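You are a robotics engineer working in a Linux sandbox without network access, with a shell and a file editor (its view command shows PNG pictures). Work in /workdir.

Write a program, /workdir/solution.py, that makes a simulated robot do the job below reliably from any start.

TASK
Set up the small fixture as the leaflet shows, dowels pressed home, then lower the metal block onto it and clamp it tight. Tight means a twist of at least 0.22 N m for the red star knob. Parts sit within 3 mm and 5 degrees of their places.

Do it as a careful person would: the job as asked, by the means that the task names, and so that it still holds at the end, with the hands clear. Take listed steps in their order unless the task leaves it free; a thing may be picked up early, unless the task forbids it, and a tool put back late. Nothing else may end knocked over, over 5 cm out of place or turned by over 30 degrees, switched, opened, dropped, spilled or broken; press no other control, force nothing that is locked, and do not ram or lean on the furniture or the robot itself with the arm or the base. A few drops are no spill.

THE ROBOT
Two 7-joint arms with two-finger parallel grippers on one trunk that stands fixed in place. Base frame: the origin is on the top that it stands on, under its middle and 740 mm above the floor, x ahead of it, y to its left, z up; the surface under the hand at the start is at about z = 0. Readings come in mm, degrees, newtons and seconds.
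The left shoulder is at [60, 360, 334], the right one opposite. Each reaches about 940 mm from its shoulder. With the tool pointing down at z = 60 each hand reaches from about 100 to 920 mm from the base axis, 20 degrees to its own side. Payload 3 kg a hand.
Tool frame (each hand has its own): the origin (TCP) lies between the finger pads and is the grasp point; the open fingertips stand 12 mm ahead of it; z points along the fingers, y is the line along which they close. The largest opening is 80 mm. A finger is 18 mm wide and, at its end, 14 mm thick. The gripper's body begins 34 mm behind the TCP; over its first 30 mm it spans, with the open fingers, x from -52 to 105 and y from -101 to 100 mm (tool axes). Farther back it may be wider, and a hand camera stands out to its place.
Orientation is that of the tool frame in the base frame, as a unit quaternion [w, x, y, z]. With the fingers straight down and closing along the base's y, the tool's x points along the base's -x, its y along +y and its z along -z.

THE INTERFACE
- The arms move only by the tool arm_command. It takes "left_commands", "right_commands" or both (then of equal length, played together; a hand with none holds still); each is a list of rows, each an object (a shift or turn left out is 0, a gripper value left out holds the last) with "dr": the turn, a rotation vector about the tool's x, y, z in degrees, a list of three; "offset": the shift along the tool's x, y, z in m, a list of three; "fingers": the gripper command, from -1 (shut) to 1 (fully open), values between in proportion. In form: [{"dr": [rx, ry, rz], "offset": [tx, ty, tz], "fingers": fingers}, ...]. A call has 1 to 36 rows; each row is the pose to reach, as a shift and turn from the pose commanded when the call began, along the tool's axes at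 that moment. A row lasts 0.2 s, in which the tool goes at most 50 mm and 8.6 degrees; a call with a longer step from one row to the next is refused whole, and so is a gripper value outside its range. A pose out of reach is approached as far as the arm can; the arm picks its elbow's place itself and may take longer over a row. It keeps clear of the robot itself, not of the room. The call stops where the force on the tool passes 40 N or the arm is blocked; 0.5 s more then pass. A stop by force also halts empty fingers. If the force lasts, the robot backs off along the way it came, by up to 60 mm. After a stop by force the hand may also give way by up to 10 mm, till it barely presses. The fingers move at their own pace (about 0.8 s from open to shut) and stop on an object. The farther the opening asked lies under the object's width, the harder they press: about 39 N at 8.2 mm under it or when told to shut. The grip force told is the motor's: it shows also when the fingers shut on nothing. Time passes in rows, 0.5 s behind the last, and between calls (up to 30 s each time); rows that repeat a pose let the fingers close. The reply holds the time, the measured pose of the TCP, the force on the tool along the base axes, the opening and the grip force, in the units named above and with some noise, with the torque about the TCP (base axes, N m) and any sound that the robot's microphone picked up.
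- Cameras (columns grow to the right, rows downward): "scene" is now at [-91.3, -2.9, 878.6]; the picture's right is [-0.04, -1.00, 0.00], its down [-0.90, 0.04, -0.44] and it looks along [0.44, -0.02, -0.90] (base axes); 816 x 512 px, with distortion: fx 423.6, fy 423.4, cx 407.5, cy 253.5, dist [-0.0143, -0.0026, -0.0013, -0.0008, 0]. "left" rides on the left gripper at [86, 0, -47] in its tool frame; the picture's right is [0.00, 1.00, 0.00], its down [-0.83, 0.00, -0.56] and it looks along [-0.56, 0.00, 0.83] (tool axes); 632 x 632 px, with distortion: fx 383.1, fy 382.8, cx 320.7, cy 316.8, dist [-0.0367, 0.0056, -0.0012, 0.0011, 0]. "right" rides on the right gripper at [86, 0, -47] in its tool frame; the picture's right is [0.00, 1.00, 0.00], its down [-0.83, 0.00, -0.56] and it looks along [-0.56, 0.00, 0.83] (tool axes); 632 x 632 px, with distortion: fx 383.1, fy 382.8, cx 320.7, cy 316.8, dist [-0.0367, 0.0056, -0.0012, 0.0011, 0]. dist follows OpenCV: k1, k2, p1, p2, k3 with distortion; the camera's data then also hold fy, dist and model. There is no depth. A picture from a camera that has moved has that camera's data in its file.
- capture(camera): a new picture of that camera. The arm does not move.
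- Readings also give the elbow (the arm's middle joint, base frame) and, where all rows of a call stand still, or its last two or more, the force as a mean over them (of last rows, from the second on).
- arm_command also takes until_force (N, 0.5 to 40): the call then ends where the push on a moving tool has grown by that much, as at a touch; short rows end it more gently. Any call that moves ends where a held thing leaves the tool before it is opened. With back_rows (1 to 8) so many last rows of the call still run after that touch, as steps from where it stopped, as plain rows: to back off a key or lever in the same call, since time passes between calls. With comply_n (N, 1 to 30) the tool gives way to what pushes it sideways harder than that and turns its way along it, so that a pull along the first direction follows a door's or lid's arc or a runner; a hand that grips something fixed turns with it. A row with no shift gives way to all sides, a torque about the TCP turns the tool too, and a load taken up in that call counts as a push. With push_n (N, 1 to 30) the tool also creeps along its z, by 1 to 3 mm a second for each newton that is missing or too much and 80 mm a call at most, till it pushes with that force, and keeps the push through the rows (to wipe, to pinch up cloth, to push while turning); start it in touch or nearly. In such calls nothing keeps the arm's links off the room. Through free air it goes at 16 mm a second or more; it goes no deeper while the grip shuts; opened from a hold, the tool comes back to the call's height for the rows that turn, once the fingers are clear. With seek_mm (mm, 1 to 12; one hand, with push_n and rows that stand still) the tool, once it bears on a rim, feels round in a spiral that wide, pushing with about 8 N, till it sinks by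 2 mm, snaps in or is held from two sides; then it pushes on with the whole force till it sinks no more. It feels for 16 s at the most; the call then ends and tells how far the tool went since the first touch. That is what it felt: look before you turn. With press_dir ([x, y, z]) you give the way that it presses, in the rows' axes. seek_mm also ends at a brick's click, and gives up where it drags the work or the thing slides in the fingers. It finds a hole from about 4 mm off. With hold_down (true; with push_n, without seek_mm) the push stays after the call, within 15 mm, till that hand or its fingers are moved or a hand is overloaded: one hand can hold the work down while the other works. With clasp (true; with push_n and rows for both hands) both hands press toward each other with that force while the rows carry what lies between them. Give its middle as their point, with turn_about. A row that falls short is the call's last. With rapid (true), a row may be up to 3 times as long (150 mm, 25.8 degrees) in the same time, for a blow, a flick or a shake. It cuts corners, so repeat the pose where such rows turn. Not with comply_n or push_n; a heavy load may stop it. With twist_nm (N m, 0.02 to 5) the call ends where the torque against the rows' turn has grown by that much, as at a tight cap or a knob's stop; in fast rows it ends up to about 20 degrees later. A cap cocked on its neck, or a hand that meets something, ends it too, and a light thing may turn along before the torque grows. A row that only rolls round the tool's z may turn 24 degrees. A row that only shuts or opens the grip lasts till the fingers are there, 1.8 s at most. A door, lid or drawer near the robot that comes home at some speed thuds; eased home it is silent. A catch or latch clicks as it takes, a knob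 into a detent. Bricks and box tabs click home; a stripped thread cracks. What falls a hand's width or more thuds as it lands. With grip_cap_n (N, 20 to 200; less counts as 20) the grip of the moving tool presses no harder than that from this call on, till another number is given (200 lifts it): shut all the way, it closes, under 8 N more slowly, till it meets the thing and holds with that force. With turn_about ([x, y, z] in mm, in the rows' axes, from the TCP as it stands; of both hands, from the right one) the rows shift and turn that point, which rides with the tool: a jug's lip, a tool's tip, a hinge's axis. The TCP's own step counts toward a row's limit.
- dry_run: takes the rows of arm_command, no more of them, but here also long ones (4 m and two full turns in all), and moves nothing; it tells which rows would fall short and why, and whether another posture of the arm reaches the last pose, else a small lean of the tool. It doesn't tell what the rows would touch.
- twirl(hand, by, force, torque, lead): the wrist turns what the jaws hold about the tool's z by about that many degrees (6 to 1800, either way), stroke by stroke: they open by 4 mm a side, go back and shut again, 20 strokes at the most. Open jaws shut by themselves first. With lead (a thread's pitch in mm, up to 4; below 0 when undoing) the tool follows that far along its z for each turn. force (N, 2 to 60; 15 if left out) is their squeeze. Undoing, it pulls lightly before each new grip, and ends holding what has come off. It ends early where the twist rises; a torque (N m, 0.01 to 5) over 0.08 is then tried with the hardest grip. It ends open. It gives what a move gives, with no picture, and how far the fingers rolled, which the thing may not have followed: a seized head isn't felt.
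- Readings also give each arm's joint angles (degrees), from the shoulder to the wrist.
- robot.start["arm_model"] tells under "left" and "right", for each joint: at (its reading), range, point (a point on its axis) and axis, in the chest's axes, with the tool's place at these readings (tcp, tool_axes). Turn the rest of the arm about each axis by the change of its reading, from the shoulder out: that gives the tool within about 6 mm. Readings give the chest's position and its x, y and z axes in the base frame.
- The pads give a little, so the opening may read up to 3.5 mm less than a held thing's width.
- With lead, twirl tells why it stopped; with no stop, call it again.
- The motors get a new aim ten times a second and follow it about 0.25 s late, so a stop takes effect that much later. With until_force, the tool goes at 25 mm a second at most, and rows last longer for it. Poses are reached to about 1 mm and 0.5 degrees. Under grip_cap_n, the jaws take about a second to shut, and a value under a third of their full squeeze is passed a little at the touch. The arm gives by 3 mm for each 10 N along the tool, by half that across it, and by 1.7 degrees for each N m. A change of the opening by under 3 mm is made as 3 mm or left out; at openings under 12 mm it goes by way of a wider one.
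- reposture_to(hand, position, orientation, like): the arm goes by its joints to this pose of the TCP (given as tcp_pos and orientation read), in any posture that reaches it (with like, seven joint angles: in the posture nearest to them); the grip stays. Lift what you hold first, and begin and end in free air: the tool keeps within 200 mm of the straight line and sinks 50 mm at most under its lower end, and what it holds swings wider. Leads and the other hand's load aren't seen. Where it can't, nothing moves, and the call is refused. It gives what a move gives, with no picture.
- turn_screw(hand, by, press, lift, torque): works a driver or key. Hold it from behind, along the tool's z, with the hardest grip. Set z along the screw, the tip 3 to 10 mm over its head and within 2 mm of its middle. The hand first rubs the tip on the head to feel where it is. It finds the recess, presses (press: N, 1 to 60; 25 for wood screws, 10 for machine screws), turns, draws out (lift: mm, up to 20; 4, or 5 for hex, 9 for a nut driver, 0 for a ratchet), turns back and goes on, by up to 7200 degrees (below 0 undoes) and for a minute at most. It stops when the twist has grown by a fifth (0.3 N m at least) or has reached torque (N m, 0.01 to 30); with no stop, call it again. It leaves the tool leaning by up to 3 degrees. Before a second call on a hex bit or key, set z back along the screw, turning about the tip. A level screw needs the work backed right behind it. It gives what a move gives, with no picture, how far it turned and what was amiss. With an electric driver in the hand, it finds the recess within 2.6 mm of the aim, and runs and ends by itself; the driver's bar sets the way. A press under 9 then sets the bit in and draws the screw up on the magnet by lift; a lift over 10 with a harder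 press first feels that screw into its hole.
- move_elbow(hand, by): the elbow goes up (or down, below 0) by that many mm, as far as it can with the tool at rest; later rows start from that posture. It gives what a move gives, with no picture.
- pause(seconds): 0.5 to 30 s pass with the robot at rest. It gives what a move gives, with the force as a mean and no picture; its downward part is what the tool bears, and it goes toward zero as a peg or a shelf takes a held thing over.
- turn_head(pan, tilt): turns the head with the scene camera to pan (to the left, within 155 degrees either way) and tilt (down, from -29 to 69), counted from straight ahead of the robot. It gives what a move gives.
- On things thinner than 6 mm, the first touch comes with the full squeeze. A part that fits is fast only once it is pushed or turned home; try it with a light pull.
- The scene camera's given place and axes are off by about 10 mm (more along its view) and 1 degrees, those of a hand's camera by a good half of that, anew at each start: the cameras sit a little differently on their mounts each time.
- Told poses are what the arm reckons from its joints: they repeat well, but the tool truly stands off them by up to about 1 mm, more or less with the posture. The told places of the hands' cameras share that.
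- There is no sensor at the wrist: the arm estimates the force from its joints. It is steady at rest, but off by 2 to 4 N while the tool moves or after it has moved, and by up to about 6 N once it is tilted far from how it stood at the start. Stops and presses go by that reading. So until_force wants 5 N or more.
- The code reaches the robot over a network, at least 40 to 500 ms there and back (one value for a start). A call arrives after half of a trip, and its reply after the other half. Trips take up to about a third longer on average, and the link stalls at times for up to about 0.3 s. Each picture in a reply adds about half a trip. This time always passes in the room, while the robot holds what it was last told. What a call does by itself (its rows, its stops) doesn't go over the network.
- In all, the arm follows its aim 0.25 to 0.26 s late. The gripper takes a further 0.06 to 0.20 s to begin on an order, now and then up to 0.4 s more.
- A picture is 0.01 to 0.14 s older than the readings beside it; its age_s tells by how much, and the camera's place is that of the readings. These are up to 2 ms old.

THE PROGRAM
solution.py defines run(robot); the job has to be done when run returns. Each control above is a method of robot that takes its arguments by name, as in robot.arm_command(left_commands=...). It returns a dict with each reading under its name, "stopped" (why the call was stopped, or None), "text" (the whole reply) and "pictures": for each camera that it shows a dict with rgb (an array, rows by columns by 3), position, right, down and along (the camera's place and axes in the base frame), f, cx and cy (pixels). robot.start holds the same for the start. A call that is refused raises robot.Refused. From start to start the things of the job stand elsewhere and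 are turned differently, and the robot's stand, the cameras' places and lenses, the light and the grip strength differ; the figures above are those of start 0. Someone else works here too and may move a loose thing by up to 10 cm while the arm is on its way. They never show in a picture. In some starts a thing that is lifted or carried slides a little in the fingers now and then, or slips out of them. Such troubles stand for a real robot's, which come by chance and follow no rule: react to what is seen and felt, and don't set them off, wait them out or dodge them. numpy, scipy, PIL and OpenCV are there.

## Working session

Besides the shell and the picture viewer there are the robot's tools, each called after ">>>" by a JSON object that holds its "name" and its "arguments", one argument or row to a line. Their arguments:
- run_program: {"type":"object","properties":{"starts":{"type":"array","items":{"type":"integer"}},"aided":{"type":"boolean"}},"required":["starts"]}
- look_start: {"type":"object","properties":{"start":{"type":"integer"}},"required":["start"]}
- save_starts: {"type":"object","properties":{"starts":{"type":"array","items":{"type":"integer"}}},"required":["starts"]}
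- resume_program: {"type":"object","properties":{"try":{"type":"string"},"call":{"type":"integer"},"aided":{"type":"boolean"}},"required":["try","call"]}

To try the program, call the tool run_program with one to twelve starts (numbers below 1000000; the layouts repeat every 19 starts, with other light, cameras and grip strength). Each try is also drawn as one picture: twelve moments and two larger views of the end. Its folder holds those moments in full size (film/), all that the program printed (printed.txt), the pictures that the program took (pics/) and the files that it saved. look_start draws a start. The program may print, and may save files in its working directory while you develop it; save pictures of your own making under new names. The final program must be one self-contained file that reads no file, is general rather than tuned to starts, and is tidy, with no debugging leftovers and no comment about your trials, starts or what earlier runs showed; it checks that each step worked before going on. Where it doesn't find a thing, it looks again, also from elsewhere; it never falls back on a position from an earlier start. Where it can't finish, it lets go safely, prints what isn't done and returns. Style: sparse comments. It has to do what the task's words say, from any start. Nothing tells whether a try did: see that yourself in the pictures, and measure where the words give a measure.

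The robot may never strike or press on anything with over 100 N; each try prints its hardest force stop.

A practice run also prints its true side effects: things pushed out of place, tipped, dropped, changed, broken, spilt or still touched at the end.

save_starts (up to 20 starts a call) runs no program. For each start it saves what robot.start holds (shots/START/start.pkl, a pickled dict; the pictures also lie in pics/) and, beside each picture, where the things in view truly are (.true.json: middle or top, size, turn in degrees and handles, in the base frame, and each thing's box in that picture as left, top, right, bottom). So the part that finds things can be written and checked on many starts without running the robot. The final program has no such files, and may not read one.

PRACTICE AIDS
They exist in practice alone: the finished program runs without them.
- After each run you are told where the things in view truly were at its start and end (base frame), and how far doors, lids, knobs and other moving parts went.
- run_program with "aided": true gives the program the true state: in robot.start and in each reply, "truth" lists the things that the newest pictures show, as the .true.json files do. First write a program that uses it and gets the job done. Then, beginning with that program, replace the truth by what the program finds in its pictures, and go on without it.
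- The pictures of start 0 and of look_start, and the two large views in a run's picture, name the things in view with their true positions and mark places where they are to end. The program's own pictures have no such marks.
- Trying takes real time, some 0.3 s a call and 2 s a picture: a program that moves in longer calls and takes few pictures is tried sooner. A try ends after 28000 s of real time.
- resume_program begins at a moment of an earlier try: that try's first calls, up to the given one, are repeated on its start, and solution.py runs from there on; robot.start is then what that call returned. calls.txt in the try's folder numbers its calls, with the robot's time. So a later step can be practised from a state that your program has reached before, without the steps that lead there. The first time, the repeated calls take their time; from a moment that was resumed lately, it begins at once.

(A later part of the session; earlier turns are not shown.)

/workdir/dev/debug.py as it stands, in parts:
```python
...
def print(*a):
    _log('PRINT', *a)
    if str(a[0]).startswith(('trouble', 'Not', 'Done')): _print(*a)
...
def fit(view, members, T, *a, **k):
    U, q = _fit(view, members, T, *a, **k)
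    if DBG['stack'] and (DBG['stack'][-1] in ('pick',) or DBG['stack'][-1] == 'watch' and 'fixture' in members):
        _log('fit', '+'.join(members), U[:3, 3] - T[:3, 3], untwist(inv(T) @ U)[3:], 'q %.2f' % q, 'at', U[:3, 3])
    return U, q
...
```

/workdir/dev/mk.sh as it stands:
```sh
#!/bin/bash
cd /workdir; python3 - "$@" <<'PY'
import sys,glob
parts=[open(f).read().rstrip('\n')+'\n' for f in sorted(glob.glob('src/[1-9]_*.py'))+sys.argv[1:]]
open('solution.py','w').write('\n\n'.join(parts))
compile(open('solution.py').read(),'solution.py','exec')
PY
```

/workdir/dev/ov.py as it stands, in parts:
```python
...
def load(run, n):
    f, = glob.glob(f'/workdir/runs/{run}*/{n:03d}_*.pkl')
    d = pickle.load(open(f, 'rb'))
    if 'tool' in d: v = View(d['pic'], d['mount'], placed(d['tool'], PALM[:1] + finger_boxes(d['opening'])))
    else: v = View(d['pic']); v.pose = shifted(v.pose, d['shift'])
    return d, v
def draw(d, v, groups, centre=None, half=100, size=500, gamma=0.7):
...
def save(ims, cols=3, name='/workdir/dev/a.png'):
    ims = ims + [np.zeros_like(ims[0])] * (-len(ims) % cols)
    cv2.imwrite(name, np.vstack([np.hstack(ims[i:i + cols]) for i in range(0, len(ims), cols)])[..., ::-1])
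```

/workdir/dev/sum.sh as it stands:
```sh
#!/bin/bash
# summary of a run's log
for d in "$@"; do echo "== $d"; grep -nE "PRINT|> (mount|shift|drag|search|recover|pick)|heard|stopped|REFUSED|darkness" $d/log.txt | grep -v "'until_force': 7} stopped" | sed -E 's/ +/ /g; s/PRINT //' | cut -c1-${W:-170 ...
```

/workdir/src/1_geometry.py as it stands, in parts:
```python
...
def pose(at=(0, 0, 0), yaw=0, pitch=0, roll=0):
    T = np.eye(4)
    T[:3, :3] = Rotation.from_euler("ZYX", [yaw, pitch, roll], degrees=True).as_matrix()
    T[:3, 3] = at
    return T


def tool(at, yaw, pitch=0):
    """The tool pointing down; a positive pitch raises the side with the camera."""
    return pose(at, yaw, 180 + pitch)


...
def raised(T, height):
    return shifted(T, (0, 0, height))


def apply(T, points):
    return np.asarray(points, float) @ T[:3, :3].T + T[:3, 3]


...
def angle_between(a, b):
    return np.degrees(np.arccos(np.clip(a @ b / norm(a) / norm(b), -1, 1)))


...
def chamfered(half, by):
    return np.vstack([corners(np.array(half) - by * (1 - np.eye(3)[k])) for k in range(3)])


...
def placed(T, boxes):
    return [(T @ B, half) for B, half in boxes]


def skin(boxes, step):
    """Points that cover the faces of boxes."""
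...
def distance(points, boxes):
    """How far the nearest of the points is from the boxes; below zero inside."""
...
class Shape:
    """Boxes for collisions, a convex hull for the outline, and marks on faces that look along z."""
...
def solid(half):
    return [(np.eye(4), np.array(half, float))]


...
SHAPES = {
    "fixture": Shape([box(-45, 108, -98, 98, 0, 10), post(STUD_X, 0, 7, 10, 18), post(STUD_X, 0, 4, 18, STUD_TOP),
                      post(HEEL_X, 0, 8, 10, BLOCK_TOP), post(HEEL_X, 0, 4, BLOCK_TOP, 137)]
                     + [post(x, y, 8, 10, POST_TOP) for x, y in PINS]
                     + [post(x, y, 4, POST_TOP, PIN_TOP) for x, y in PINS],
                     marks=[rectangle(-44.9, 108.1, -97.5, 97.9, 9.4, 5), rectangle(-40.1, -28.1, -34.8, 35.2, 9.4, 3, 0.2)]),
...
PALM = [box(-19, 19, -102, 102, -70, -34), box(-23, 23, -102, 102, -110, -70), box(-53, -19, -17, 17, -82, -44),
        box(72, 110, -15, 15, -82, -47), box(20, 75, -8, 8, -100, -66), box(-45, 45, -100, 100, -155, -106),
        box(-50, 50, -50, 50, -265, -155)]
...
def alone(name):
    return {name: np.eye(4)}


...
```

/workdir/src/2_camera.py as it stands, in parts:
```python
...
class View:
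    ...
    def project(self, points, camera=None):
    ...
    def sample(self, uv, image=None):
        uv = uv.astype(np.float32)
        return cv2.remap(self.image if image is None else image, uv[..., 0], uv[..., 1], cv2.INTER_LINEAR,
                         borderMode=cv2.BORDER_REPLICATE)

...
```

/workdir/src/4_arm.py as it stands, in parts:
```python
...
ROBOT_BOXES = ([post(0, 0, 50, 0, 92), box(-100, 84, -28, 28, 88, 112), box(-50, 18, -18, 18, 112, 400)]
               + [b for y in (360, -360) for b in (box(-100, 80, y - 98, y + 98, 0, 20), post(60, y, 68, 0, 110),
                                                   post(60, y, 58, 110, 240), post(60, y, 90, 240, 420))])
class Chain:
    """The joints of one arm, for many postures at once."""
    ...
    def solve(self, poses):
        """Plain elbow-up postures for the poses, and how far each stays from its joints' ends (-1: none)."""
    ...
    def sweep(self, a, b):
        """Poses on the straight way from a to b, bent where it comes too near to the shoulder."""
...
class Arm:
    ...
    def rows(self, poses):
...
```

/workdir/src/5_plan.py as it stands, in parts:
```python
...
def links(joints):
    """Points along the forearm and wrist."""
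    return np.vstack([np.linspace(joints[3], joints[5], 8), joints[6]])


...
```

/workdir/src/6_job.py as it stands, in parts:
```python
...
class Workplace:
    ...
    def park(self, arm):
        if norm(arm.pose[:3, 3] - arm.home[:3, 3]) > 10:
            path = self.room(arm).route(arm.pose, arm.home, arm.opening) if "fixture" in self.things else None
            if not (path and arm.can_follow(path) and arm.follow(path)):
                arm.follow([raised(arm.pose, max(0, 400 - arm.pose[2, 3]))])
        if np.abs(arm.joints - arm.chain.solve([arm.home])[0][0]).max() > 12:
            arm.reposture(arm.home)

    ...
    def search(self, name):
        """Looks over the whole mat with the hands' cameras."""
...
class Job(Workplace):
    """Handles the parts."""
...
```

```bash
cd /workdir; for d in runs/018_start{2,3,5} runs/015_start3; do echo "== $d"; grep -E "> pick|left the tool|heard: th" $d/log.txt | grep -v PRINT | grep -B1 -E "left the tool|thud" | sed -E 's/ +/ /g; s/; the commanded.*//' | cut -c1-170; done; W=150 dev/sum.sh runs/018_start1 | tail -14;  W=150 dev/sum.sh runs/018_start2 | tail -32 | grep -v "held thing"
```

```text
== runs/018_start2
 > pick right thick <[159. 114.8 8. ] y-4.2>
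 #171 t330 arm_co r [168.6 114.4 41.3] f [ 1.4 1.2 -1. ] o 0.0 stopped in row 6 (right hand): the held thing left the tool
 > pick right thick <[162. 97. 8.] y-17.0>
 #195 t375 arm_co r [175.9 91.4 121.6] f [-0.5 0.5 -0.2] o 0.0 stopped in row 4 (right hand): the held thing left the tool
--
 > pick right block <[147. -55.7 28.8] y-89.8>
 #307 t607 arm_co r [210. -22.3 190.6] f [-0.5 0.2 1.3] o 3.4 heard: thud | stopped in row 9 (right hand): the held thing left the tool
== runs/018_start3
 > pick left plate <[293.8 187.5 9.1] y-90.2>
 #62 t114 arm_co l [327.8 97.8 201.1] f [ 2. -0.6 0.9] o 5.9 heard: thud | stopped in row 19 (left hand): the held thing left the tool
== runs/018_start5
 > pick right plate <[376.9 263.1 9.1] y-105.4>
 #64 t123 arm_co r [395.8 257.6 130.4] f [-2.3 3.2 -1.2] o 4.6 stopped in row 4 (right hand): the held thing left the tool
--
 > pick left thin <[231. 18.6 6. ] y-132.7>
 #128 t267 arm_co l [233.6 25. 80.2] f [ 1.6 0.6 -1.7] o 0.0 stopped in row 4 (left hand): the held thing left the tool
--
 > pick right thick <[176.5 55.4 8. ] y23.2>
 #242 t512 arm_co r [228.9 16.1 161.5] f [-1.3 1.6 -1.6] o 0.0 heard: thud | stopped in row 11 (right hand): the held thing left the tool
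--
 > pick right strap <[ 432.7 -318.7 6.1] y-49.9>
 #352 t741 arm_co r [ 433. -318.6 37.9] f [ 0.2 1.7 -1.1] o 0.0 stopped in row 4 (right hand): the held thing left the tool
== runs/015_start3
 > pick right thin <[220.7 1.7 6. ] y120.4>
 #105 t207 arm_co r [262. -30.8 120.8] f [-1.5 0.5 0.1] o 0.0 stopped in row 13 (right hand): the held thing left the tool
200: check thick [-1.1 0.4 2.8] 0.2 0.83
201: trouble: the thick is not at its place
202: > recover
204: > mount thick
221: > search thick
236: > search thick
244: trouble: no hand can get there
245: > recover
246: > mount thick
254: trouble: no hand can get there
255: > recover
256: > mount thick
262: trouble: no hand can get there
263: > recover
234: > recover
236: > mount thick
250: > shift thick list
251: > pick right thick <[181.9 93.3 8. ] y-0.5>
283: > pick right thick <[158.7 114.4 8. ] y3.3>
301: watch 0.89
309: short 1.6
316: check thick [0.2 0.4 0. ] 1.2 0.64
335: #275 t531 arm_co r [324.9 14.2 94.9] f [ 0.6 -0.3 16.3] o 0.0 heard: snap
341: > mount block
353: darkness [0.3 0.2 0.3 0.1]
357: > pick right block <[147. -55.7 28.8] y-89.8>
375: > recover
377: > mount block
389: darkness [ 0.1 -0.1 0. 0.6]
393: > pick left block <[188.1 -27.3 28.7] y59.4>
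406: trouble: the block was not gripped well
407: > recover
409: > mount block
420: darkness [ 0.4 -0.3 0. 0.2]
424: > pick left block <[188.1 -27.1 28.7] y59.3>
436: trouble: the block was not gripped well
437: > recover
439: > mount block
450: darkness [ 0.2 -0.1 0. 0.6]
454: > pick left block <[187.9 -26.9 28.7] y59.5>
459: trouble: the block is no longer where it was
460: > recover
```

```bash
cd /workdir && for r in 018_start3 018_start6 018_start5 018_start4 018_start2; do echo == $r; grep -oE "dry_run: (left|right) hand would fall short: row [0-9]+|\(row [0-9]+: [^;]*;" runs/$r/log.txt | grep -oE ": [a-z][^;]*;" | sed -E 's/ \(1 is at the shoulder\)//' | sort | uniq -c | sort -rn | head -5; grep -cE "> shift" runs/$r/log.txt; done; sed -n '/> mount strap/,$p' runs/018_start3/log.txt | grep -vE "arm_co|pic|fit " | head -40 | sed -E 's/ +/ /g; s/hand would fall short//; s/\(1 is at the shoulder\)//' | cut -c1-190
```

```text
== 018_start3
   2509 : the arm would meet the other arm;
    143 : the arm is stretched;
12
== 018_start6
    418 : the arm would meet the other arm;
     16 : the arm would meet the robot's body;
8
== 018_start5
2
== 018_start4
      7 : the arm would meet the other arm;
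2
== 018_start2
      3 : joint 5, 6 at its end;
2
 > mount strap
 > bring strap
 > inspect strap
 > survey
 = ['knob']
 <[ 229.9 -276.7 6. ] y97.7>
 > shift strap list
 dry_run: left : row 16, 17, 18, 19, 20, 21, 22, 23, 24, 25, 26, 27, 28, 29, 30, 31, 32, 33, 34, 35 (row 16: the arm would meet the other arm; short by 4.0 mm and 0.0 degrees; another postu
 dry_run: left : row 16, 17, 18, 19, 20, 21 (row 16: the arm would meet the other arm; short by 4.0 mm and 0.0 degrees; another posture of the arm reaches the last pose)
 dry_run: left : row 16, 17, 18, 19, 20, 21, 22, 23, 24, 25, 26, 27, 28, 29, 30, 31, 32, 33, 34, 35 (row 16: the arm would meet the other arm; short by 4.0 mm and 0.0 degrees; another postu
 dry_run: left : row 16, 17, 18, 19, 20, 21, 22, 23, 24, 25, 26, 27, 28, 29 (row 16: the arm would meet the other arm; short by 4.0 mm and 0.0 degrees; another posture of the arm reaches th
 dry_run: left : row 16, 17, 18, 19, 20, 21, 22, 23, 24, 25, 26, 27, 28, 29, 30, 31, 32 (row 16: the arm would meet the other arm; short by 4.0 mm and 0.0 degrees; another posture of the ar
 dry_run: left : row 16, 17, 18, 19, 20, 21, 22, 23, 24, 25, 26, 27, 28, 29, 30, 31, 32, 33, 34 (row 16: the arm would meet the other arm; short by 4.0 mm and 0.0 degrees; another posture o
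 dry_run: left : row 16, 17, 18, 19, 20, 21, 22, 23, 24, 25, 26, 27, 28, 29, 30, 31, 32, 33, 34 (row 16: the arm would meet the other arm; short by 4.0 mm and 0.0 degrees; another posture o
 dry_run: left : row 16, 17, 18, 19, 20, 21, 22, 23, 24, 25, 26, 27, 28, 29, 30, 31, 32, 33, 34, 35 (row 16: the arm would meet the other arm; short by 4.0 mm and 0.0 degrees; another postu
 dry_run: left : row 16, 17, 18, 19, 20, 21 (row 16: the arm would meet the other arm; short by 4.0 mm and 0.0 degrees; another posture of the arm reaches the last pose)
 dry_run: left : row 16, 17, 18, 19, 20, 21, 22, 23, 24, 25, 26, 27, 28, 29, 30, 31, 32, 33, 34 (row 16: the arm would meet the other arm; short by 4.0 mm and 0.0 degrees; another posture o
 dry_run: left : row 16, 17, 18, 19, 20 (row 16: the arm would meet the other arm; short by 4.0 mm and 0.0 degrees; another posture of the arm reaches the last pose)
 dry_run: left : row 16, 17, 18, 19, 20, 21, 22, 23, 24, 25, 26, 27, 28, 29, 30, 31, 32 (row 16: the arm would meet the other arm; short by 4.0 mm and 0.0 degrees; another posture of the ar
 dry_run: left : row 16, 17, 18, 19, 20, 21, 22, 23, 24, 25, 26, 27, 28, 29 (row 16: the arm would meet the other arm; short by 4.0 mm and 0.0 degrees; another posture of the arm reaches th
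 dry_run: left : row 16, 17, 18, 19, 20, 21, 35, 36 (row 16: the arm would meet the other arm; short by 4.0 mm and 0.0 degrees; another posture of the arm reaches the last pose)
 dry_run: left : row 16, 17, 18, 19, 20 (row 16: the arm would meet the other arm; short by 4.0 mm and 0.0 degrees; another posture of the arm reaches the last pose)
 dry_run: left : row 16, 17, 18, 19, 20, 21, 35 (row 16: the arm would meet the other arm; short by 4.0 mm and 0.0 degrees; another posture of the arm reaches the last pose)
 dry_run: left : row 16, 17, 18, 19, 20 (row 16: the arm would meet the other arm; short by 4.0 mm and 0.0 degrees; another posture of the arm reaches the last pose)
 dry_run: left : row 16, 17, 18, 19, 20 (row 16: the arm would meet the other arm; short by 4.0 mm and 0.0 degrees; another posture of the arm reaches the last pose)
 dry_run: left : row 16, 17, 18, 19, 20, 21, 22, 23, 24, 25, 26, 27, 28, 29 (row 16: the arm would meet the other arm; short by 4.0 mm and 0.0 degrees; another posture of the arm reaches th
 dry_run: left : row 16, 17, 18, 19, 20, 21, 22, 23, 24, 25, 26, 27, 28, 29, 30, 31, 32 (row 16: the arm would meet the other arm; short by 4.0 mm and 0.0 degrees; another posture of the ar
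 = False
 > drag strap
 dry_run: left : row 18, 19, 20 (row 18: the arm would meet the other arm; short by 270.0 mm and 1.0 degrees; another posture of the arm reaches the last pose)
 > inspect strap
 > survey
 = ['knob']
 <[ 246.8 -275. 6. ] y98.5>
 dry_run: left : row 18, 19 (row 18: the arm would meet the other arm; short by 363.0 mm and 0.0 degrees; another posture of the arm reaches the last pose)
 dry_run: left : row 18, 19 (row 18: the arm would meet the other arm; short by 363.0 mm and 0.0 degrees; another posture of the arm reaches the last pose)
 dry_run: left : row 18, 19 (row 18: the arm would meet the other arm; short by 363.0 mm and 0.0 degrees; another posture of the arm reaches the last pose)
 dry_run: left : row 18, 19 (row 18: the arm would meet the other arm; short by 363.0 mm and 0.0 degrees; another posture of the arm reaches the last pose)
 dry_run: left : row 18, 19 (row 18: the arm would meet the other arm; short by 361.0 mm and 0.0 degrees; another posture of the arm reaches the last pose)
 dry_run: left : row 17, 18, 19 (row 17: the arm would meet the other arm; short by 20.0 mm and 6.0 degrees; another posture of the arm reaches the last pose)
```

```bash
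cd /workdir && cat > dev/exp4.py <<'EOF'
import re, pickle
def run(robot):
    job = Job(robot)
    for a in job.arms: job.park(a)
    arm = job.arms[0]
    out = []
    for centre, bearings, r0 in (((60, -360), (15, 45, 75), 350), ((0, 0), (-60, -25, 0, 40), 260), ((60, 360), (-90, -45, 0), 400)):
        for b in bearings:
            u = np.array([np.cos(np.radians(b)), np.sin(np.radians(b)), 0])
            for pitch in (0, 40):
                for yaw in range(0, 360, 45):
                    line_ = [tool(np.r_[centre, 18] + u * r, yaw, pitch) for r in np.linspace(r0, r0 - 250, 26)]
                    there = arm.chain.sweep(arm.pose, raised(line_[0], 150))
                    there = [there[round(k)] for k in np.linspace(0, len(there) - 1, 11)[1:]]
                    try: text = robot.dry_run(left_commands=arm.rows(there + line_))['text'].split('\n')[0]
                    except robot.Refused as e: text = 'refused ' + str(e)
                    out.append((centre, b, pitch, yaw, line_, text))
    pickle.dump((out, robot.start['arm_model'], robot.start['chest position']), open('scan.pkl', 'wb'))
EOF
dev/mk.sh dev/exp4.py
```

```text
(no output)
```

>>> {"name": "run_program", "arguments": {
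  "starts": [3],
  "aided": true
}}

```text
start 3: the program ran to its end; ended at 41 s after 164 calls; force stops 0; side effects: none; picture: runs/019_start3/film.png
truly, at the start (base frame, mm): pallet plate middle [293.0, 187.0, 9.0], turned 180.0 degrees; metal block middle [339.0, -334.0, 29.0], turned 104.0 degrees; clamp strap middle [231.0, -277.0, 6.0], turned 8.0 degrees; thin dowel middle [220.0, 1.0, 6.0], turned 38.0 degrees; thick dowel middle [315.0, 24.0, 8.0], turned 113.0 degrees; leaflet middle [587.0, -58.0, 133.0], turned -81.0 degrees; dowel holder middle [415.0, 70.0, 8.0], turned -90.0 degrees
truly, at the end (base frame, mm): pallet plate middle [293.0, 187.0, 9.0], turned 180.0 degrees; metal block middle [339.0, -334.0, 29.0], turned 104.0 degrees; clamp strap middle [231.0, -277.0, 6.0], turned 8.0 degrees; thin dowel middle [220.0, 1.0, 6.0], turned 38.0 degrees; thick dowel middle [315.0, 24.0, 8.0], turned 113.0 degrees
```

```bash
cd /workdir/dev && cat > t17.py <<'EOF'
from ov import *
import re, collections
out, model, chest = pickle.load(open('/workdir/runs/019_start3/scan.pkl', 'rb'))
ch = Chain(model['left'], np.array(chest))
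rows = collections.defaultdict(list)
for centre, b, pitch, yaw, line_, text in out:
    m = re.search(r'\(row (\d+): ([^;]*);', text)
    if not m: rows[centre, b, pitch].append('ok'); continue
    k = int(m[1]) - 11; why = m[2]
    tag = 'O' if 'other' in why else 'B' if 'body' in why else 'S' if 'stretched' in why else 'I' if 'itself' in why else 'J' + ''.join(re.findall(r'\d', why.split('(')[0])) if 'joint' in why else why
    if k < 0: rows[centre, b, pitch].append(f'[{tag}]'); continue
    T = line_[k]
    g = distance(skin(placed(T, PALM), 10), ROBOT_BOXES)
    q, play, J = ch.solve([T])
    rows[centre, b, pitch].append(f"{tag}:r{norm(T[:2,3]-centre):.0f},g{g:.0f},l{distance(links(J[0]), ROBOT_BOXES[:3] + ROBOT_BOXES[7:]):.0f},p{play[0]:.0f}")
for k, v in rows.items(): print(k, ' '.join(v))
EOF
python3 t17.py
```

```text
((60, -360), 15, 0) B:r200,g15,l93,p45 B:r190,g23,l66,p12 B:r200,g23,l101,p19 B:r180,g13,l76,p48 B:r150,g5,l53,p48 B:r150,g-16,l53,p48 B:r200,g23,l92,p48 B:r180,g13,l76,p48
((60, -360), 15, 40) B:r140,g20,l132,p37 B:r140,g24,l102,p49 B:r180,g4,l114,p13 B:r210,g-8,l26,p22 B:r260,g-16,l89,p47 [O] [S] [S]
((60, -360), 45, 0) B:r160,g-27,l64,p40 B:r210,g4,l86,p15 B:r170,g-20,l74,p22 B:r200,g2,l104,p59 B:r170,g-20,l74,p59 O:r150,g-16,l54,p57 B:r160,g-27,l64,p58 B:r200,g2,l104,p59
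((60, -360), 45, 40) B:r130,g9,l91,p49 B:r140,g4,l108,p56 B:r130,g9,l74,p3 B:r200,g6,l13,p13 B:r230,g-5,l89,p59 B:r260,g-18,l75,p54 O:r220,g-12,l52,p42 B:r200,g6,l122,p42
((60, -360), 75, 0) B:r200,g23,l77,p35 B:r320,g-8,l63,p19 B:r200,g15,l79,p25 B:r180,g13,l72,p49 B:r200,g23,l76,p45 B:r150,g-16,l66,p55 B:r150,g5,l66,p55 B:r180,g13,l72,p49
((60, -360), 75, 40) B:r180,g4,l114,p60 B:r140,g24,l104,p56 B:r350,g-11,l85,p-1 B:r350,g-22,l21,p24 [B] B:r350,g-23,l45,p39 B:r250,g-25,l85,p57 B:r220,g-3,l100,p56
((0, 0), -60, 0) [O] [O] [O] [O] [O] [O] [O] [O]
((0, 0), -60, 40) B:r260,g9,l94,p55 [O] [O] B:r260,g-0,l-4,p18 [O] [O] [O] [O]
((0, 0), -25, 0) B:r100,g-23,l17,p22 B:r150,g-8,l63,p19 B:r110,g-23,l25,p22 B:r80,g-27,l8,p20 B:r80,g-30,l8,p20 B:r120,g-27,l34,p23 B:r110,g-23,l25,p22 B:r120,g-27,l34,p23
((0, 0), -25, 40) B:r50,g-12,l26,p29 B:r100,g-19,l52,p27 B:r160,g-11,l60,p-1 B:r150,g-22,l6,p30 B:r140,g-22,l16,p34 [O] B:r90,g-12,l58,p49 B:r50,g-15,l39,p40
((0, 0), 0, 0) B:r140,g-20,l56,p16 B:r110,g-8,l27,p17 B:r130,g-22,l46,p15 B:r80,g-21,l6,p14 B:r80,g-23,l6,p14 B:r80,g-21,l6,p14 B:r130,g-22,l46,p15 B:r80,g-21,l6,p14
((0, 0), 0, 40) B:r50,g-16,l30,p26 B:r70,g-12,l36,p20 B:r140,g-12,l96,p-1 B:r160,g-22,l35,p21 B:r190,g-13,l42,p26 B:r140,g-26,l20,p35 B:r140,g-12,l67,p43 B:r70,g-12,l36,p37
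((0, 0), 40, 0) [J24] [J24] [B] [J47] [J24] [J24] [J24] [J24]
((0, 0), 40, 40) B:r70,g2,l38,p20 B:r260,g37,l245,p8 [B] [B] [B] B:r190,g-17,l51,p15 B:r150,g-23,l31,p24 B:r130,g-17,l62,p24
((60, 360), -90, 0) B:r400,g-25,l13,p21 [B] [B] B:r400,g-30,l13,p21 B:r400,g-27,l13,p21 [B] B:r400,g-29,l13,p21 B:r400,g-27,l13,p21
((60, 360), -90, 40) B:r400,g-3,l42,p32 B:r400,g-33,l21,p26 [B] [B] [B] [B] [O] B:r370,g-12,l35,p38
((60, 360), -45, 0) B:r170,g-20,l271,p-1 B:r200,g2,l227,p-1 B:r170,g-20,l224,p-1 B:r150,g-16,l288,p-1 B:r160,g-27,l289,p-1 B:r200,g2,l226,p-1 B:r160,g-27,l289,p-1 B:r210,g4,l224,p-1
((60, 360), -45, 40) ok B:r200,g6,l287,p5 B:r230,g-5,l272,p2 J5:r350,g49,l224,p-1 J4:r220,g-12,l185,p0 B:r200,g6,l162,p5 ok ok
((60, 360), 0, 0) J46:r200,g22,l392,p-1 B:r160,g-1,l349,p-1 B:r190,g20,l396,p-1 B:r170,g9,l412,p-1 B:r150,g10,l349,p-1 B:r150,g-11,l349,p-1 B:r200,g30,l392,p-1 B:r160,g-1,l349,p-1
((60, 360), 0, 40) ok ok B:r190,g20,l424,p4 B:r230,g-2,l405,p-1 J5:r350,g72,l344,p-1 B:r220,g-9,l323,p0 B:r190,g20,l315,p4 ok
```

```bash
cd /workdir/dev && ls ../runs/018_start2/*.pkl | tail -12 | xargs -n1 basename | tr '\n' ' '; cat > t18.py <<'EOF'
from ov import *
ims = []
def add(run, n, name, half):
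    d, v = load(run, n)
    c = [t['centre'] for t in d['truth'] if name in t['name']][0]
    r = half * 383 / norm(np.array(c) - v.eye)
    ims.append(draw(d, v, [], c, r, 400, 0.6))
import os
for run, pat, name, half, k in (('018_start2', 'inspect', 'block', 70, 4), ('018_start4', 'inspect', 'block', 70, 9), ('018_start5', 'inspect', 'block', 70, 20), ('018_start6', 'inspect', 'knob', 32, 3)):
    got = 0
    for f in sorted(glob.glob(f'/workdir/runs/{run}/*_{pat}.pkl'))[::-1][:k]:
        n = int(os.path.basename(f)[:3]); d, v = load(run, n)
        c = [t['centre'] for t in d['truth'] if name in t['name']]
        if c and norm(v.project(c[0]) - 316) < 40 and got < (4 if run[-1] == '2' else 2): add(run, n, name, half); got += 1; print(run, n)
d, v = load('015_start0', 2)
save(ims[:9], 3)
EOF
python3 t18.py
```

```text
047_r_pick.pkl 048_s_survey.pkl 049_r_inspect.pkl 050_l_pick.pkl 051_l_pick.pkl 052_s_survey.pkl 053_r_inspect.pkl 054_l_pick.pkl 055_l_pick.pkl 056_s_survey.pkl 057_r_inspect.pkl 058_l_pick.pkl 018_start2 57
018_start2 53
018_start2 49
018_start2 45
018_start4 35
018_start5 47
018_start6 64
018_start6 61
```

View /workdir/dev/a.png

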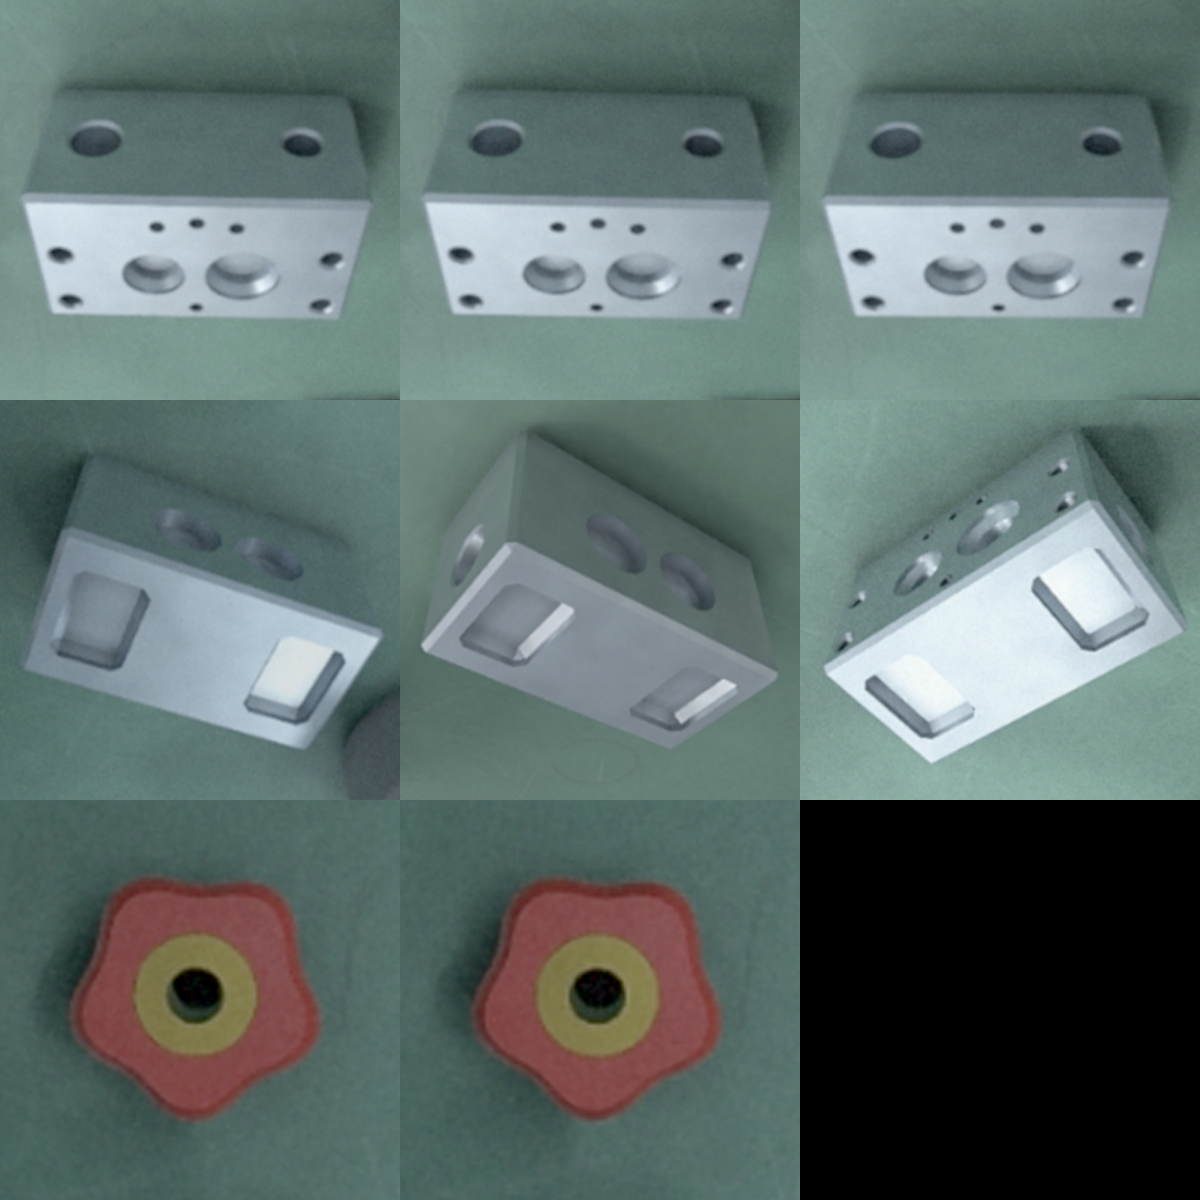

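```bash
cd /workdir/dev && cat > t19.py <<'EOF'
from ov import *
import os
def face(d, v, T, o, u, w, hu, hw, s=4):
    a, b = np.meshgrid(np.arange(-hu * s, hu * s) / s, -np.arange(-hw * s, hw * s) / s)
    P = np.array(o) + a[..., None] * np.array(u) + b[..., None] * np.array(w)
    im = v.sample(v.project(apply(T, P)), d['pic']['rgb'].astype(np.float32))
    im = np.clip(im / np.percentile(im, 98) * 235, 0, 255).astype(np.uint8).copy()
    for k in range(-60, 61, 10):
        im[::4, int(np.clip((k + hu) * s, 0, im.shape[1] - 1))] = (255, 0, 0) if k else (0, 0, 255)
        if abs(k) < hw: im[int((hw - k) * s), ::4] = (255, 0, 0) if k else (0, 0, 255)
    return im
ims = []
hull = Shape(solid((28, 52, 29)), chamfered((28, 52, 29), 1.7)); SHAPES['b'] = hull
d, v = load('018_start2', 49)
best = None
for yaw in (59, 239):
    T0 = pose((188, -27, 28), yaw, 90)
    T, q = fit(v, alone('b'), T0, [8, 8, .2, .05, .05, 3]); e = apply(inv(T), v.eye); print(q, e)
    if e[2] < 0: ims += [face(d, v, T, (-28, 0, 0), (0, 1, 0), (0, 0, 1), 56, 32), face(d, v, T, (0, 0, -29), (0, 1, 0), (1, 0, 0), 56, 32)]
for run, n in (('018_start2', 45), ('018_start4', 35), ('018_start5', 47)):
    d, v = load(run, n); d2, _ = load(run, n + 1); T = d2['things']['block']; e = apply(inv(T), v.eye); print(run, e)
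    ims.append(face(d, v, T, (28 * np.sign(e[0]), 0, 0), (0, 1, 0), (0, 0, 1), 56, 32))
    if abs(e[1]) > 70: ims.append(face(d, v, T, (0, 52 * np.sign(e[1]), 0), (1, 0, 0), (0, 0, 1), 56, 32))
ks = []
for run in ('018_start4', '018_start5', '018_start6', '018_start2', '015_start0'):
    for f in sorted(glob.glob(f'/workdir/runs/{run}/*_[lr]_*.pkl')):
        d = pickle.load(open(f, 'rb')); c = [t['centre'] for t in d['truth'] if 'knob' in t['name']]
        if c and c[0][2] < 20:
            w = np.array(d['pic']['position']) - c[0]
            if angle_between(w, np.array([0, 0, 1])) > 50: ks.append((norm(w), run, int(os.path.basename(f)[:3]), c[0]))
for r, run, n, c in sorted(ks)[:3]:
    d, v = load(run, n); im = draw(d, v, [], c, 30 * 383 / r, 256, 0.6); ims.append(np.pad(im, ((0, 0), (0, 192), (0, 0))))
save(ims, 3)
EOF
python3 t19.py
```

```text
0.8266666666666667 [-165.38   -7.91  163.86]
0.8266666666666667 [-165.38    7.91 -163.86]
018_start2 [129.9   50.01 206.6 ]
018_start4 [137.88 106.07 163.52]
018_start5 [-106.46   79.48  188.53]
```

View /workdir/dev/a.png

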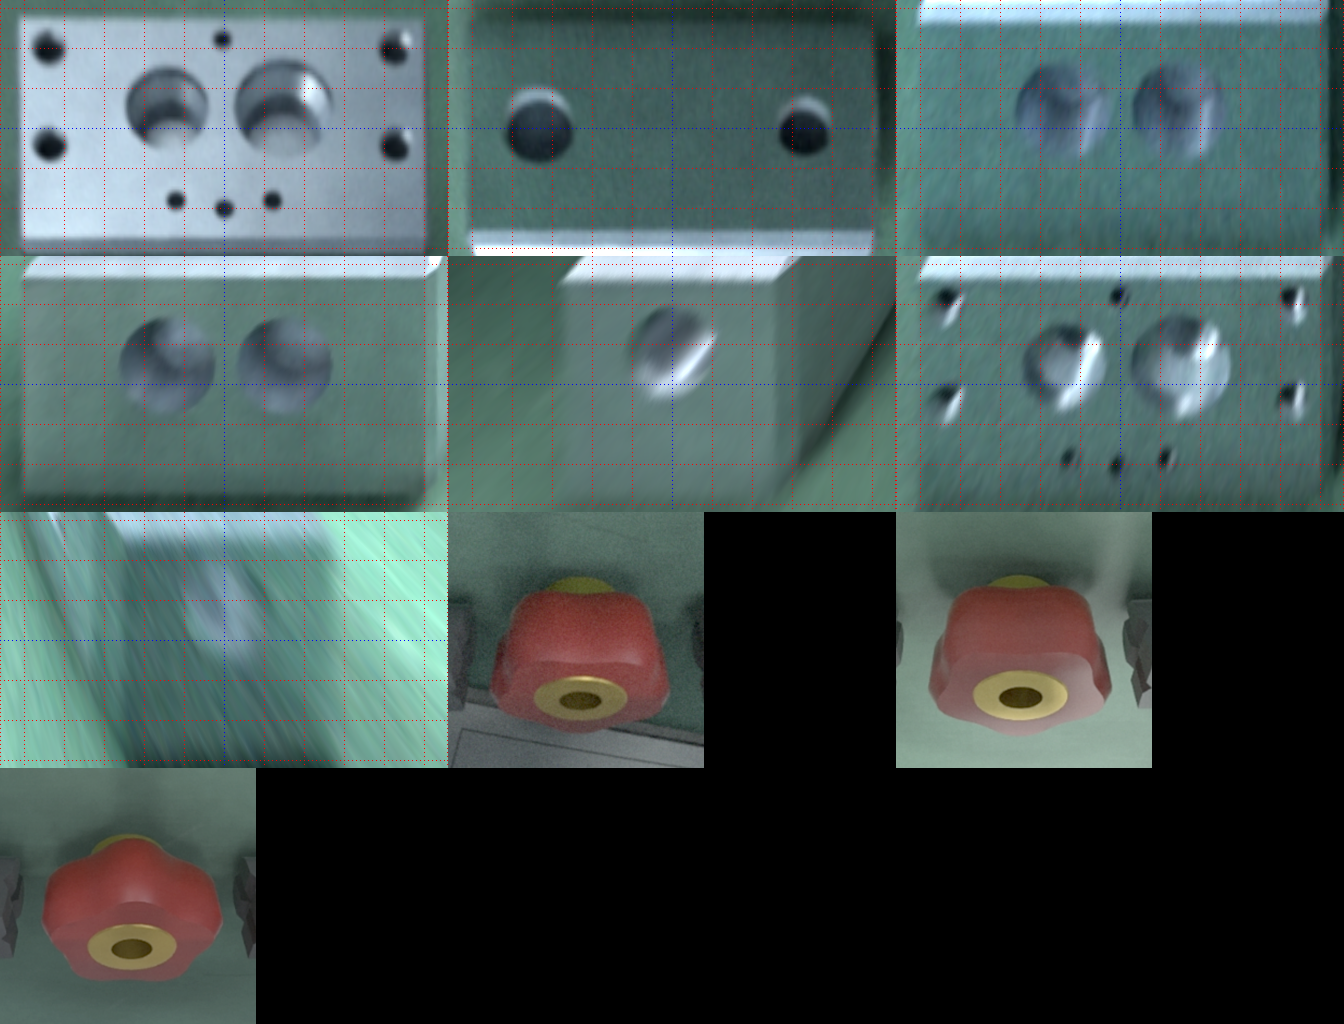

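```bash
cd /workdir && ls && wc -l src/*.py dev/debug.py && cat dev/mk.sh dev/sum.sh && cat src/1_geometry.py
```

```text
dev
pics
runs
shots
solution.py
src
start0
  230 src/1_geometry.py
  136 src/2_camera.py
  124 src/3_search.py
  159 src/4_arm.py
  124 src/5_plan.py
  515 src/6_job.py
   90 dev/debug.py
 1378 total
#!/bin/bash
cd /workdir; python3 - "$@" <<'PY'
import sys,glob
parts=[open(f).read().rstrip('\n')+'\n' for f in sorted(glob.glob('src/[1-9]_*.py'))+sys.argv[1:]]
open('solution.py','w').write('\n\n'.join(parts))
compile(open('solution.py').read(),'solution.py','exec')
PY
#!/bin/bash
# summary of a run's log
for d in "$@"; do echo "== $d"; grep -nE "PRINT|> (mount|shift|drag|search|recover|pick)|heard|stopped|REFUSED|darkness" $d/log.txt | grep -v "'until_force': 7} stopped" | sed -E 's/ +/ /g; s/PRINT //' | cut -c1-${W:-170}; done
"""Sets up the small fixture as its leaflet shows and clamps the metal block on it.

Lengths are in mm and angles in degrees. A pose is a 4 x 4 matrix in the base frame.
The fixture's frame lies on the table under the pallet's middle, with x toward the stud.
"""
import itertools

import cv2
import numpy as np
from numpy.linalg import inv, norm
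from scipy.spatial.transform import Rotation


class Trouble(Exception):
    """A step did not work."""


# ---------------------------------------------------------------- poses

def pose(at=(0, 0, 0), yaw=0, pitch=0, roll=0):
    T = np.eye(4)
    T[:3, :3] = Rotation.from_euler("ZYX", [yaw, pitch, roll], degrees=True).as_matrix()
    T[:3, 3] = at
    return T


def tool(at, yaw, pitch=0):
    """The tool pointing down; a positive pitch raises the side with the camera."""
    return pose(at, yaw, 180 + pitch)


def twist(v):
    T = np.eye(4)
    T[:3, :3] = cv2.Rodrigues(np.radians(np.asarray(v[3:6], float)))[0]
    T[:3, 3] = v[:3]
    return T


def untwist(T):
    return np.r_[T[:3, 3], Rotation.from_matrix(T[:3, :3]).as_rotvec(degrees=True)]


def shifted(T, by):
    T = T.copy()
    T[:3, 3] += by
    return T


def raised(T, height):
    return shifted(T, (0, 0, height))


def apply(T, points):
    return np.asarray(points, float) @ T[:3, :3].T + T[:3, 3]


def heading(T):
    """The turn about the vertical, told by the y axis."""
    return np.degrees(np.arctan2(-T[0, 1], T[1, 1]))


def wrap(angle, period=360):
    return (angle + period / 2) % period - period / 2


def angle_between(a, b):
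    return np.degrees(np.arccos(np.clip(a @ b / norm(a) / norm(b), -1, 1)))


# ---------------------------------------------------------------- shapes

def line(a, b, n, trim=0.06):
    """Samples of an edge: rows of point and direction."""
    a, b = np.array(a, float), np.array(b, float)
    t = np.linspace(trim, 1 - trim, n)[:, None]
    return np.c_[a + (b - a) * t, np.tile((b - a) / norm(b - a), (n, 1))]


def polygon(corners, step, trim=0.06):
    corners = np.array(corners, float)
    return np.vstack([line(a, b, max(2, int(norm(b - a) / step)), trim)
                      for a, b in zip(corners, np.roll(corners, -1, 0))])


def rectangle(x0, x1, y0, y1, z, step, trim=0.06):
    return polygon([(x0, y0, z), (x1, y0, z), (x1, y1, z), (x0, y1, z)], step, trim)


def circle(x, y, z, r, n=16):
    a = np.arange(n) * 2 * np.pi / n
    c, s = np.cos(a), np.sin(a)
    return np.c_[x + r * c, y + r * s, np.full(n, z), -s, c, np.zeros(n)]


def corners(half):
    return np.array(list(itertools.product((-1, 1), repeat=3))) * half


def chamfered(half, by):
    return np.vstack([corners(np.array(half) - by * (1 - np.eye(3)[k])) for k in range(3)])


def turned(*rings):
    return np.vstack([circle(0, 0, z, r, 32)[:, :3] for z, r in rings])


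def box(x0, x1, y0, y1, z0, z1):
    return pose(((x0 + x1) / 2, (y0 + y1) / 2, (z0 + z1) / 2)), np.abs([x1 - x0, y1 - y0, z1 - z0]) / 2


def post(x, y, r, z0, z1):
    return box(x - r, x + r, y - r, y + r, z0, z1)


def placed(T, boxes):
    return [(T @ B, half) for B, half in boxes]


def skin(boxes, step):
    """Points that cover the faces of boxes."""
    found = []
    for B, half in boxes:
        grid = np.stack(np.meshgrid(*[np.linspace(-h, h, int(2 * h / step) + 2) for h in half]), -1).reshape(-1, 3)
        found.append(apply(B, grid[(np.abs(grid) > half - 1e-6).any(1)]))
    return np.vstack(found)


def distance(points, boxes):
    """How far the nearest of the points is from the boxes; below zero inside."""
    least = np.inf
    if len(points):
        for B, half in boxes:
            out = np.abs((points - B[:3, 3]) @ B[:3, :3]) - half
            least = min(least, (norm(np.maximum(out, 0), axis=1) + np.minimum(out.max(1), 0)).min())
    return least


def hidden(eye, points, boxes, grow):
    """Which points lie behind one of the boxes, seen from the eye."""
    behind = np.zeros(len(points), bool)
    for B, half in boxes:
        start = (eye - B[:3, 3]) @ B[:3, :3]
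        if (np.abs(start) < half + grow).all():
            continue
        way = (points - eye) @ B[:3, :3] + 1e-9
        a, b = (-half - grow - start) / way, (half + grow - start) / way
        enter, leave = np.minimum(a, b).max(1), np.maximum(a, b).min(1)
        behind |= (enter < leave) & (enter < 1) & (leave > 0)
    return behind


class Shape:
    """Boxes for collisions, a convex hull for the outline, and marks on faces that look along z."""

    def __init__(self, boxes, hull=None, marks=(), step=5):
        self.boxes, self.hull = boxes, hull
        self.marks = np.vstack([np.zeros((0, 6)), *marks])
        self.half = boxes[0][1]
        self.points = skin(boxes, step)


def solid(half):
    return [(np.eye(4), np.array(half, float))]


def dowel(r):
    return Shape(solid((r, r, 14)), turned((-14, r - 2), (-10, r), (10, r), (14, r - 2)), [circle(0, 0, 14, r - 2, 24)])


PINS = ((0, 66), (-16, -66), (16, -66))
POST_TOP, PIN_TOP, PALLET_TOP, BLOCK_TOP, STRAP_TOP, STUD_TOP = 50, 60.5, 68, 126, 138, 158.5
STUD_X, HEEL_X, DOWEL_Y = 62, 92, 33
PLATE_HOLES = [(x, y, 4.3) for x, y in PINS] + [(0, DOWEL_Y, 6.1), (0, -DOWEL_Y, 8.1)]
STRAP_HOLES = [(7, 0, 4.7), (37, 0, 4.3)]
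LEAFLET_BOARD = pose((76, 0, 135), pitch=-60)

SHAPES = {
    "fixture": Shape([box(-45, 108, -98, 98, 0, 10), post(STUD_X, 0, 7, 10, 18), post(STUD_X, 0, 4, 18, STUD_TOP),
                      post(HEEL_X, 0, 8, 10, BLOCK_TOP), post(HEEL_X, 0, 4, BLOCK_TOP, 137)]
                     + [post(x, y, 8, 10, POST_TOP) for x, y in PINS]
                     + [post(x, y, 4, POST_TOP, PIN_TOP) for x, y in PINS],
                     marks=[rectangle(-44.9, 108.1, -97.5, 97.9, 9.4, 5), rectangle(-40.1, -28.1, -34.8, 35.2, 9.4, 3, 0.2)]),
    "leaflet": Shape([(LEAFLET_BOARD, np.array([152, 212, 3.0])), box(10, 195, -210, 210, 0, 4)],
                     apply(LEAFLET_BOARD, corners((150, 208, 1))), step=8),
    "holder": Shape(solid((22, 55, 8)), chamfered((22, 55, 8), 1)),
    "plate": Shape(solid((28, 79, 9)), chamfered((28, 79, 9), 0.6), [circle(x, y, 9, r) for x, y, r in PLATE_HOLES]),
    "thin": dowel(6),
    "thick": dowel(8),
    "block": Shape(solid((28, 52, 29)), chamfered((28, 52, 29), 1.7),
                   [rectangle(-26.3, 26.3, -50.3, 50.3, 29, 4), rectangle(-17.1, 17.1, 21.1, 45.2, 29, 4, 0.25),
                    rectangle(-17.1, 17.1, -45.2, -21.1, 29, 4, 0.25)]),
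    "strap": Shape(solid((49, 12, 6)), chamfered((49, 12, 6), 0.6), [circle(x, y, 6, r) for x, y, r in STRAP_HOLES]),
    "knob": Shape(solid((19, 19, 11.5)), None, [circle(0, 0, 11.5, 9.2, 28), circle(0, 0, 11.5, 4.25, 20)]),
}
DOWELS = ("thin", "thick")
SEATS = {
    "plate": pose((0, 0, POST_TOP + 9)),
    "thin": pose((0, DOWEL_Y, PALLET_TOP)),
    "thick": pose((0, -DOWEL_Y, PALLET_TOP)),
    "block": pose((0, 0, PALLET_TOP + 29)),
    "strap": pose((STUD_X - 7, 0, BLOCK_TOP + 6)),
    "knob": pose((STUD_X, 0, STRAP_TOP + 11.5)),
}

PALM = [box(-19, 19, -102, 102, -70, -34), box(-23, 23, -102, 102, -110, -70), box(-53, -19, -17, 17, -82, -44),
        box(72, 110, -15, 15, -82, -47), box(20, 75, -8, 8, -100, -66), box(-45, 45, -100, 100, -155, -106),
        box(-50, 50, -50, 50, -265, -155)]


def finger_boxes(opening):
    y = opening / 2
    return [b for s in (1, -1) for b in (box(-9, 9, s * y, s * (y + 14), -8, 12),
                                         box(-10.5, 10.5, s * (y + 7), s * (y + 25), -34, -8))]


def alone(name):
    return {name: np.eye(4)}


def boxes_of(things):
    return [b for name, T in things.items() for b in placed(T, SHAPES[name].boxes)]


def lying(name, x, y, yaw):
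    """The pose of a loose thing on the table."""
    if name in DOWELS:
        return pose((x, y, SHAPES[name].half[0]), yaw, 90)
    return pose((x, y, 0 if name in ("fixture", "leaflet") else SHAPES[name].half[2]), yaw)
```

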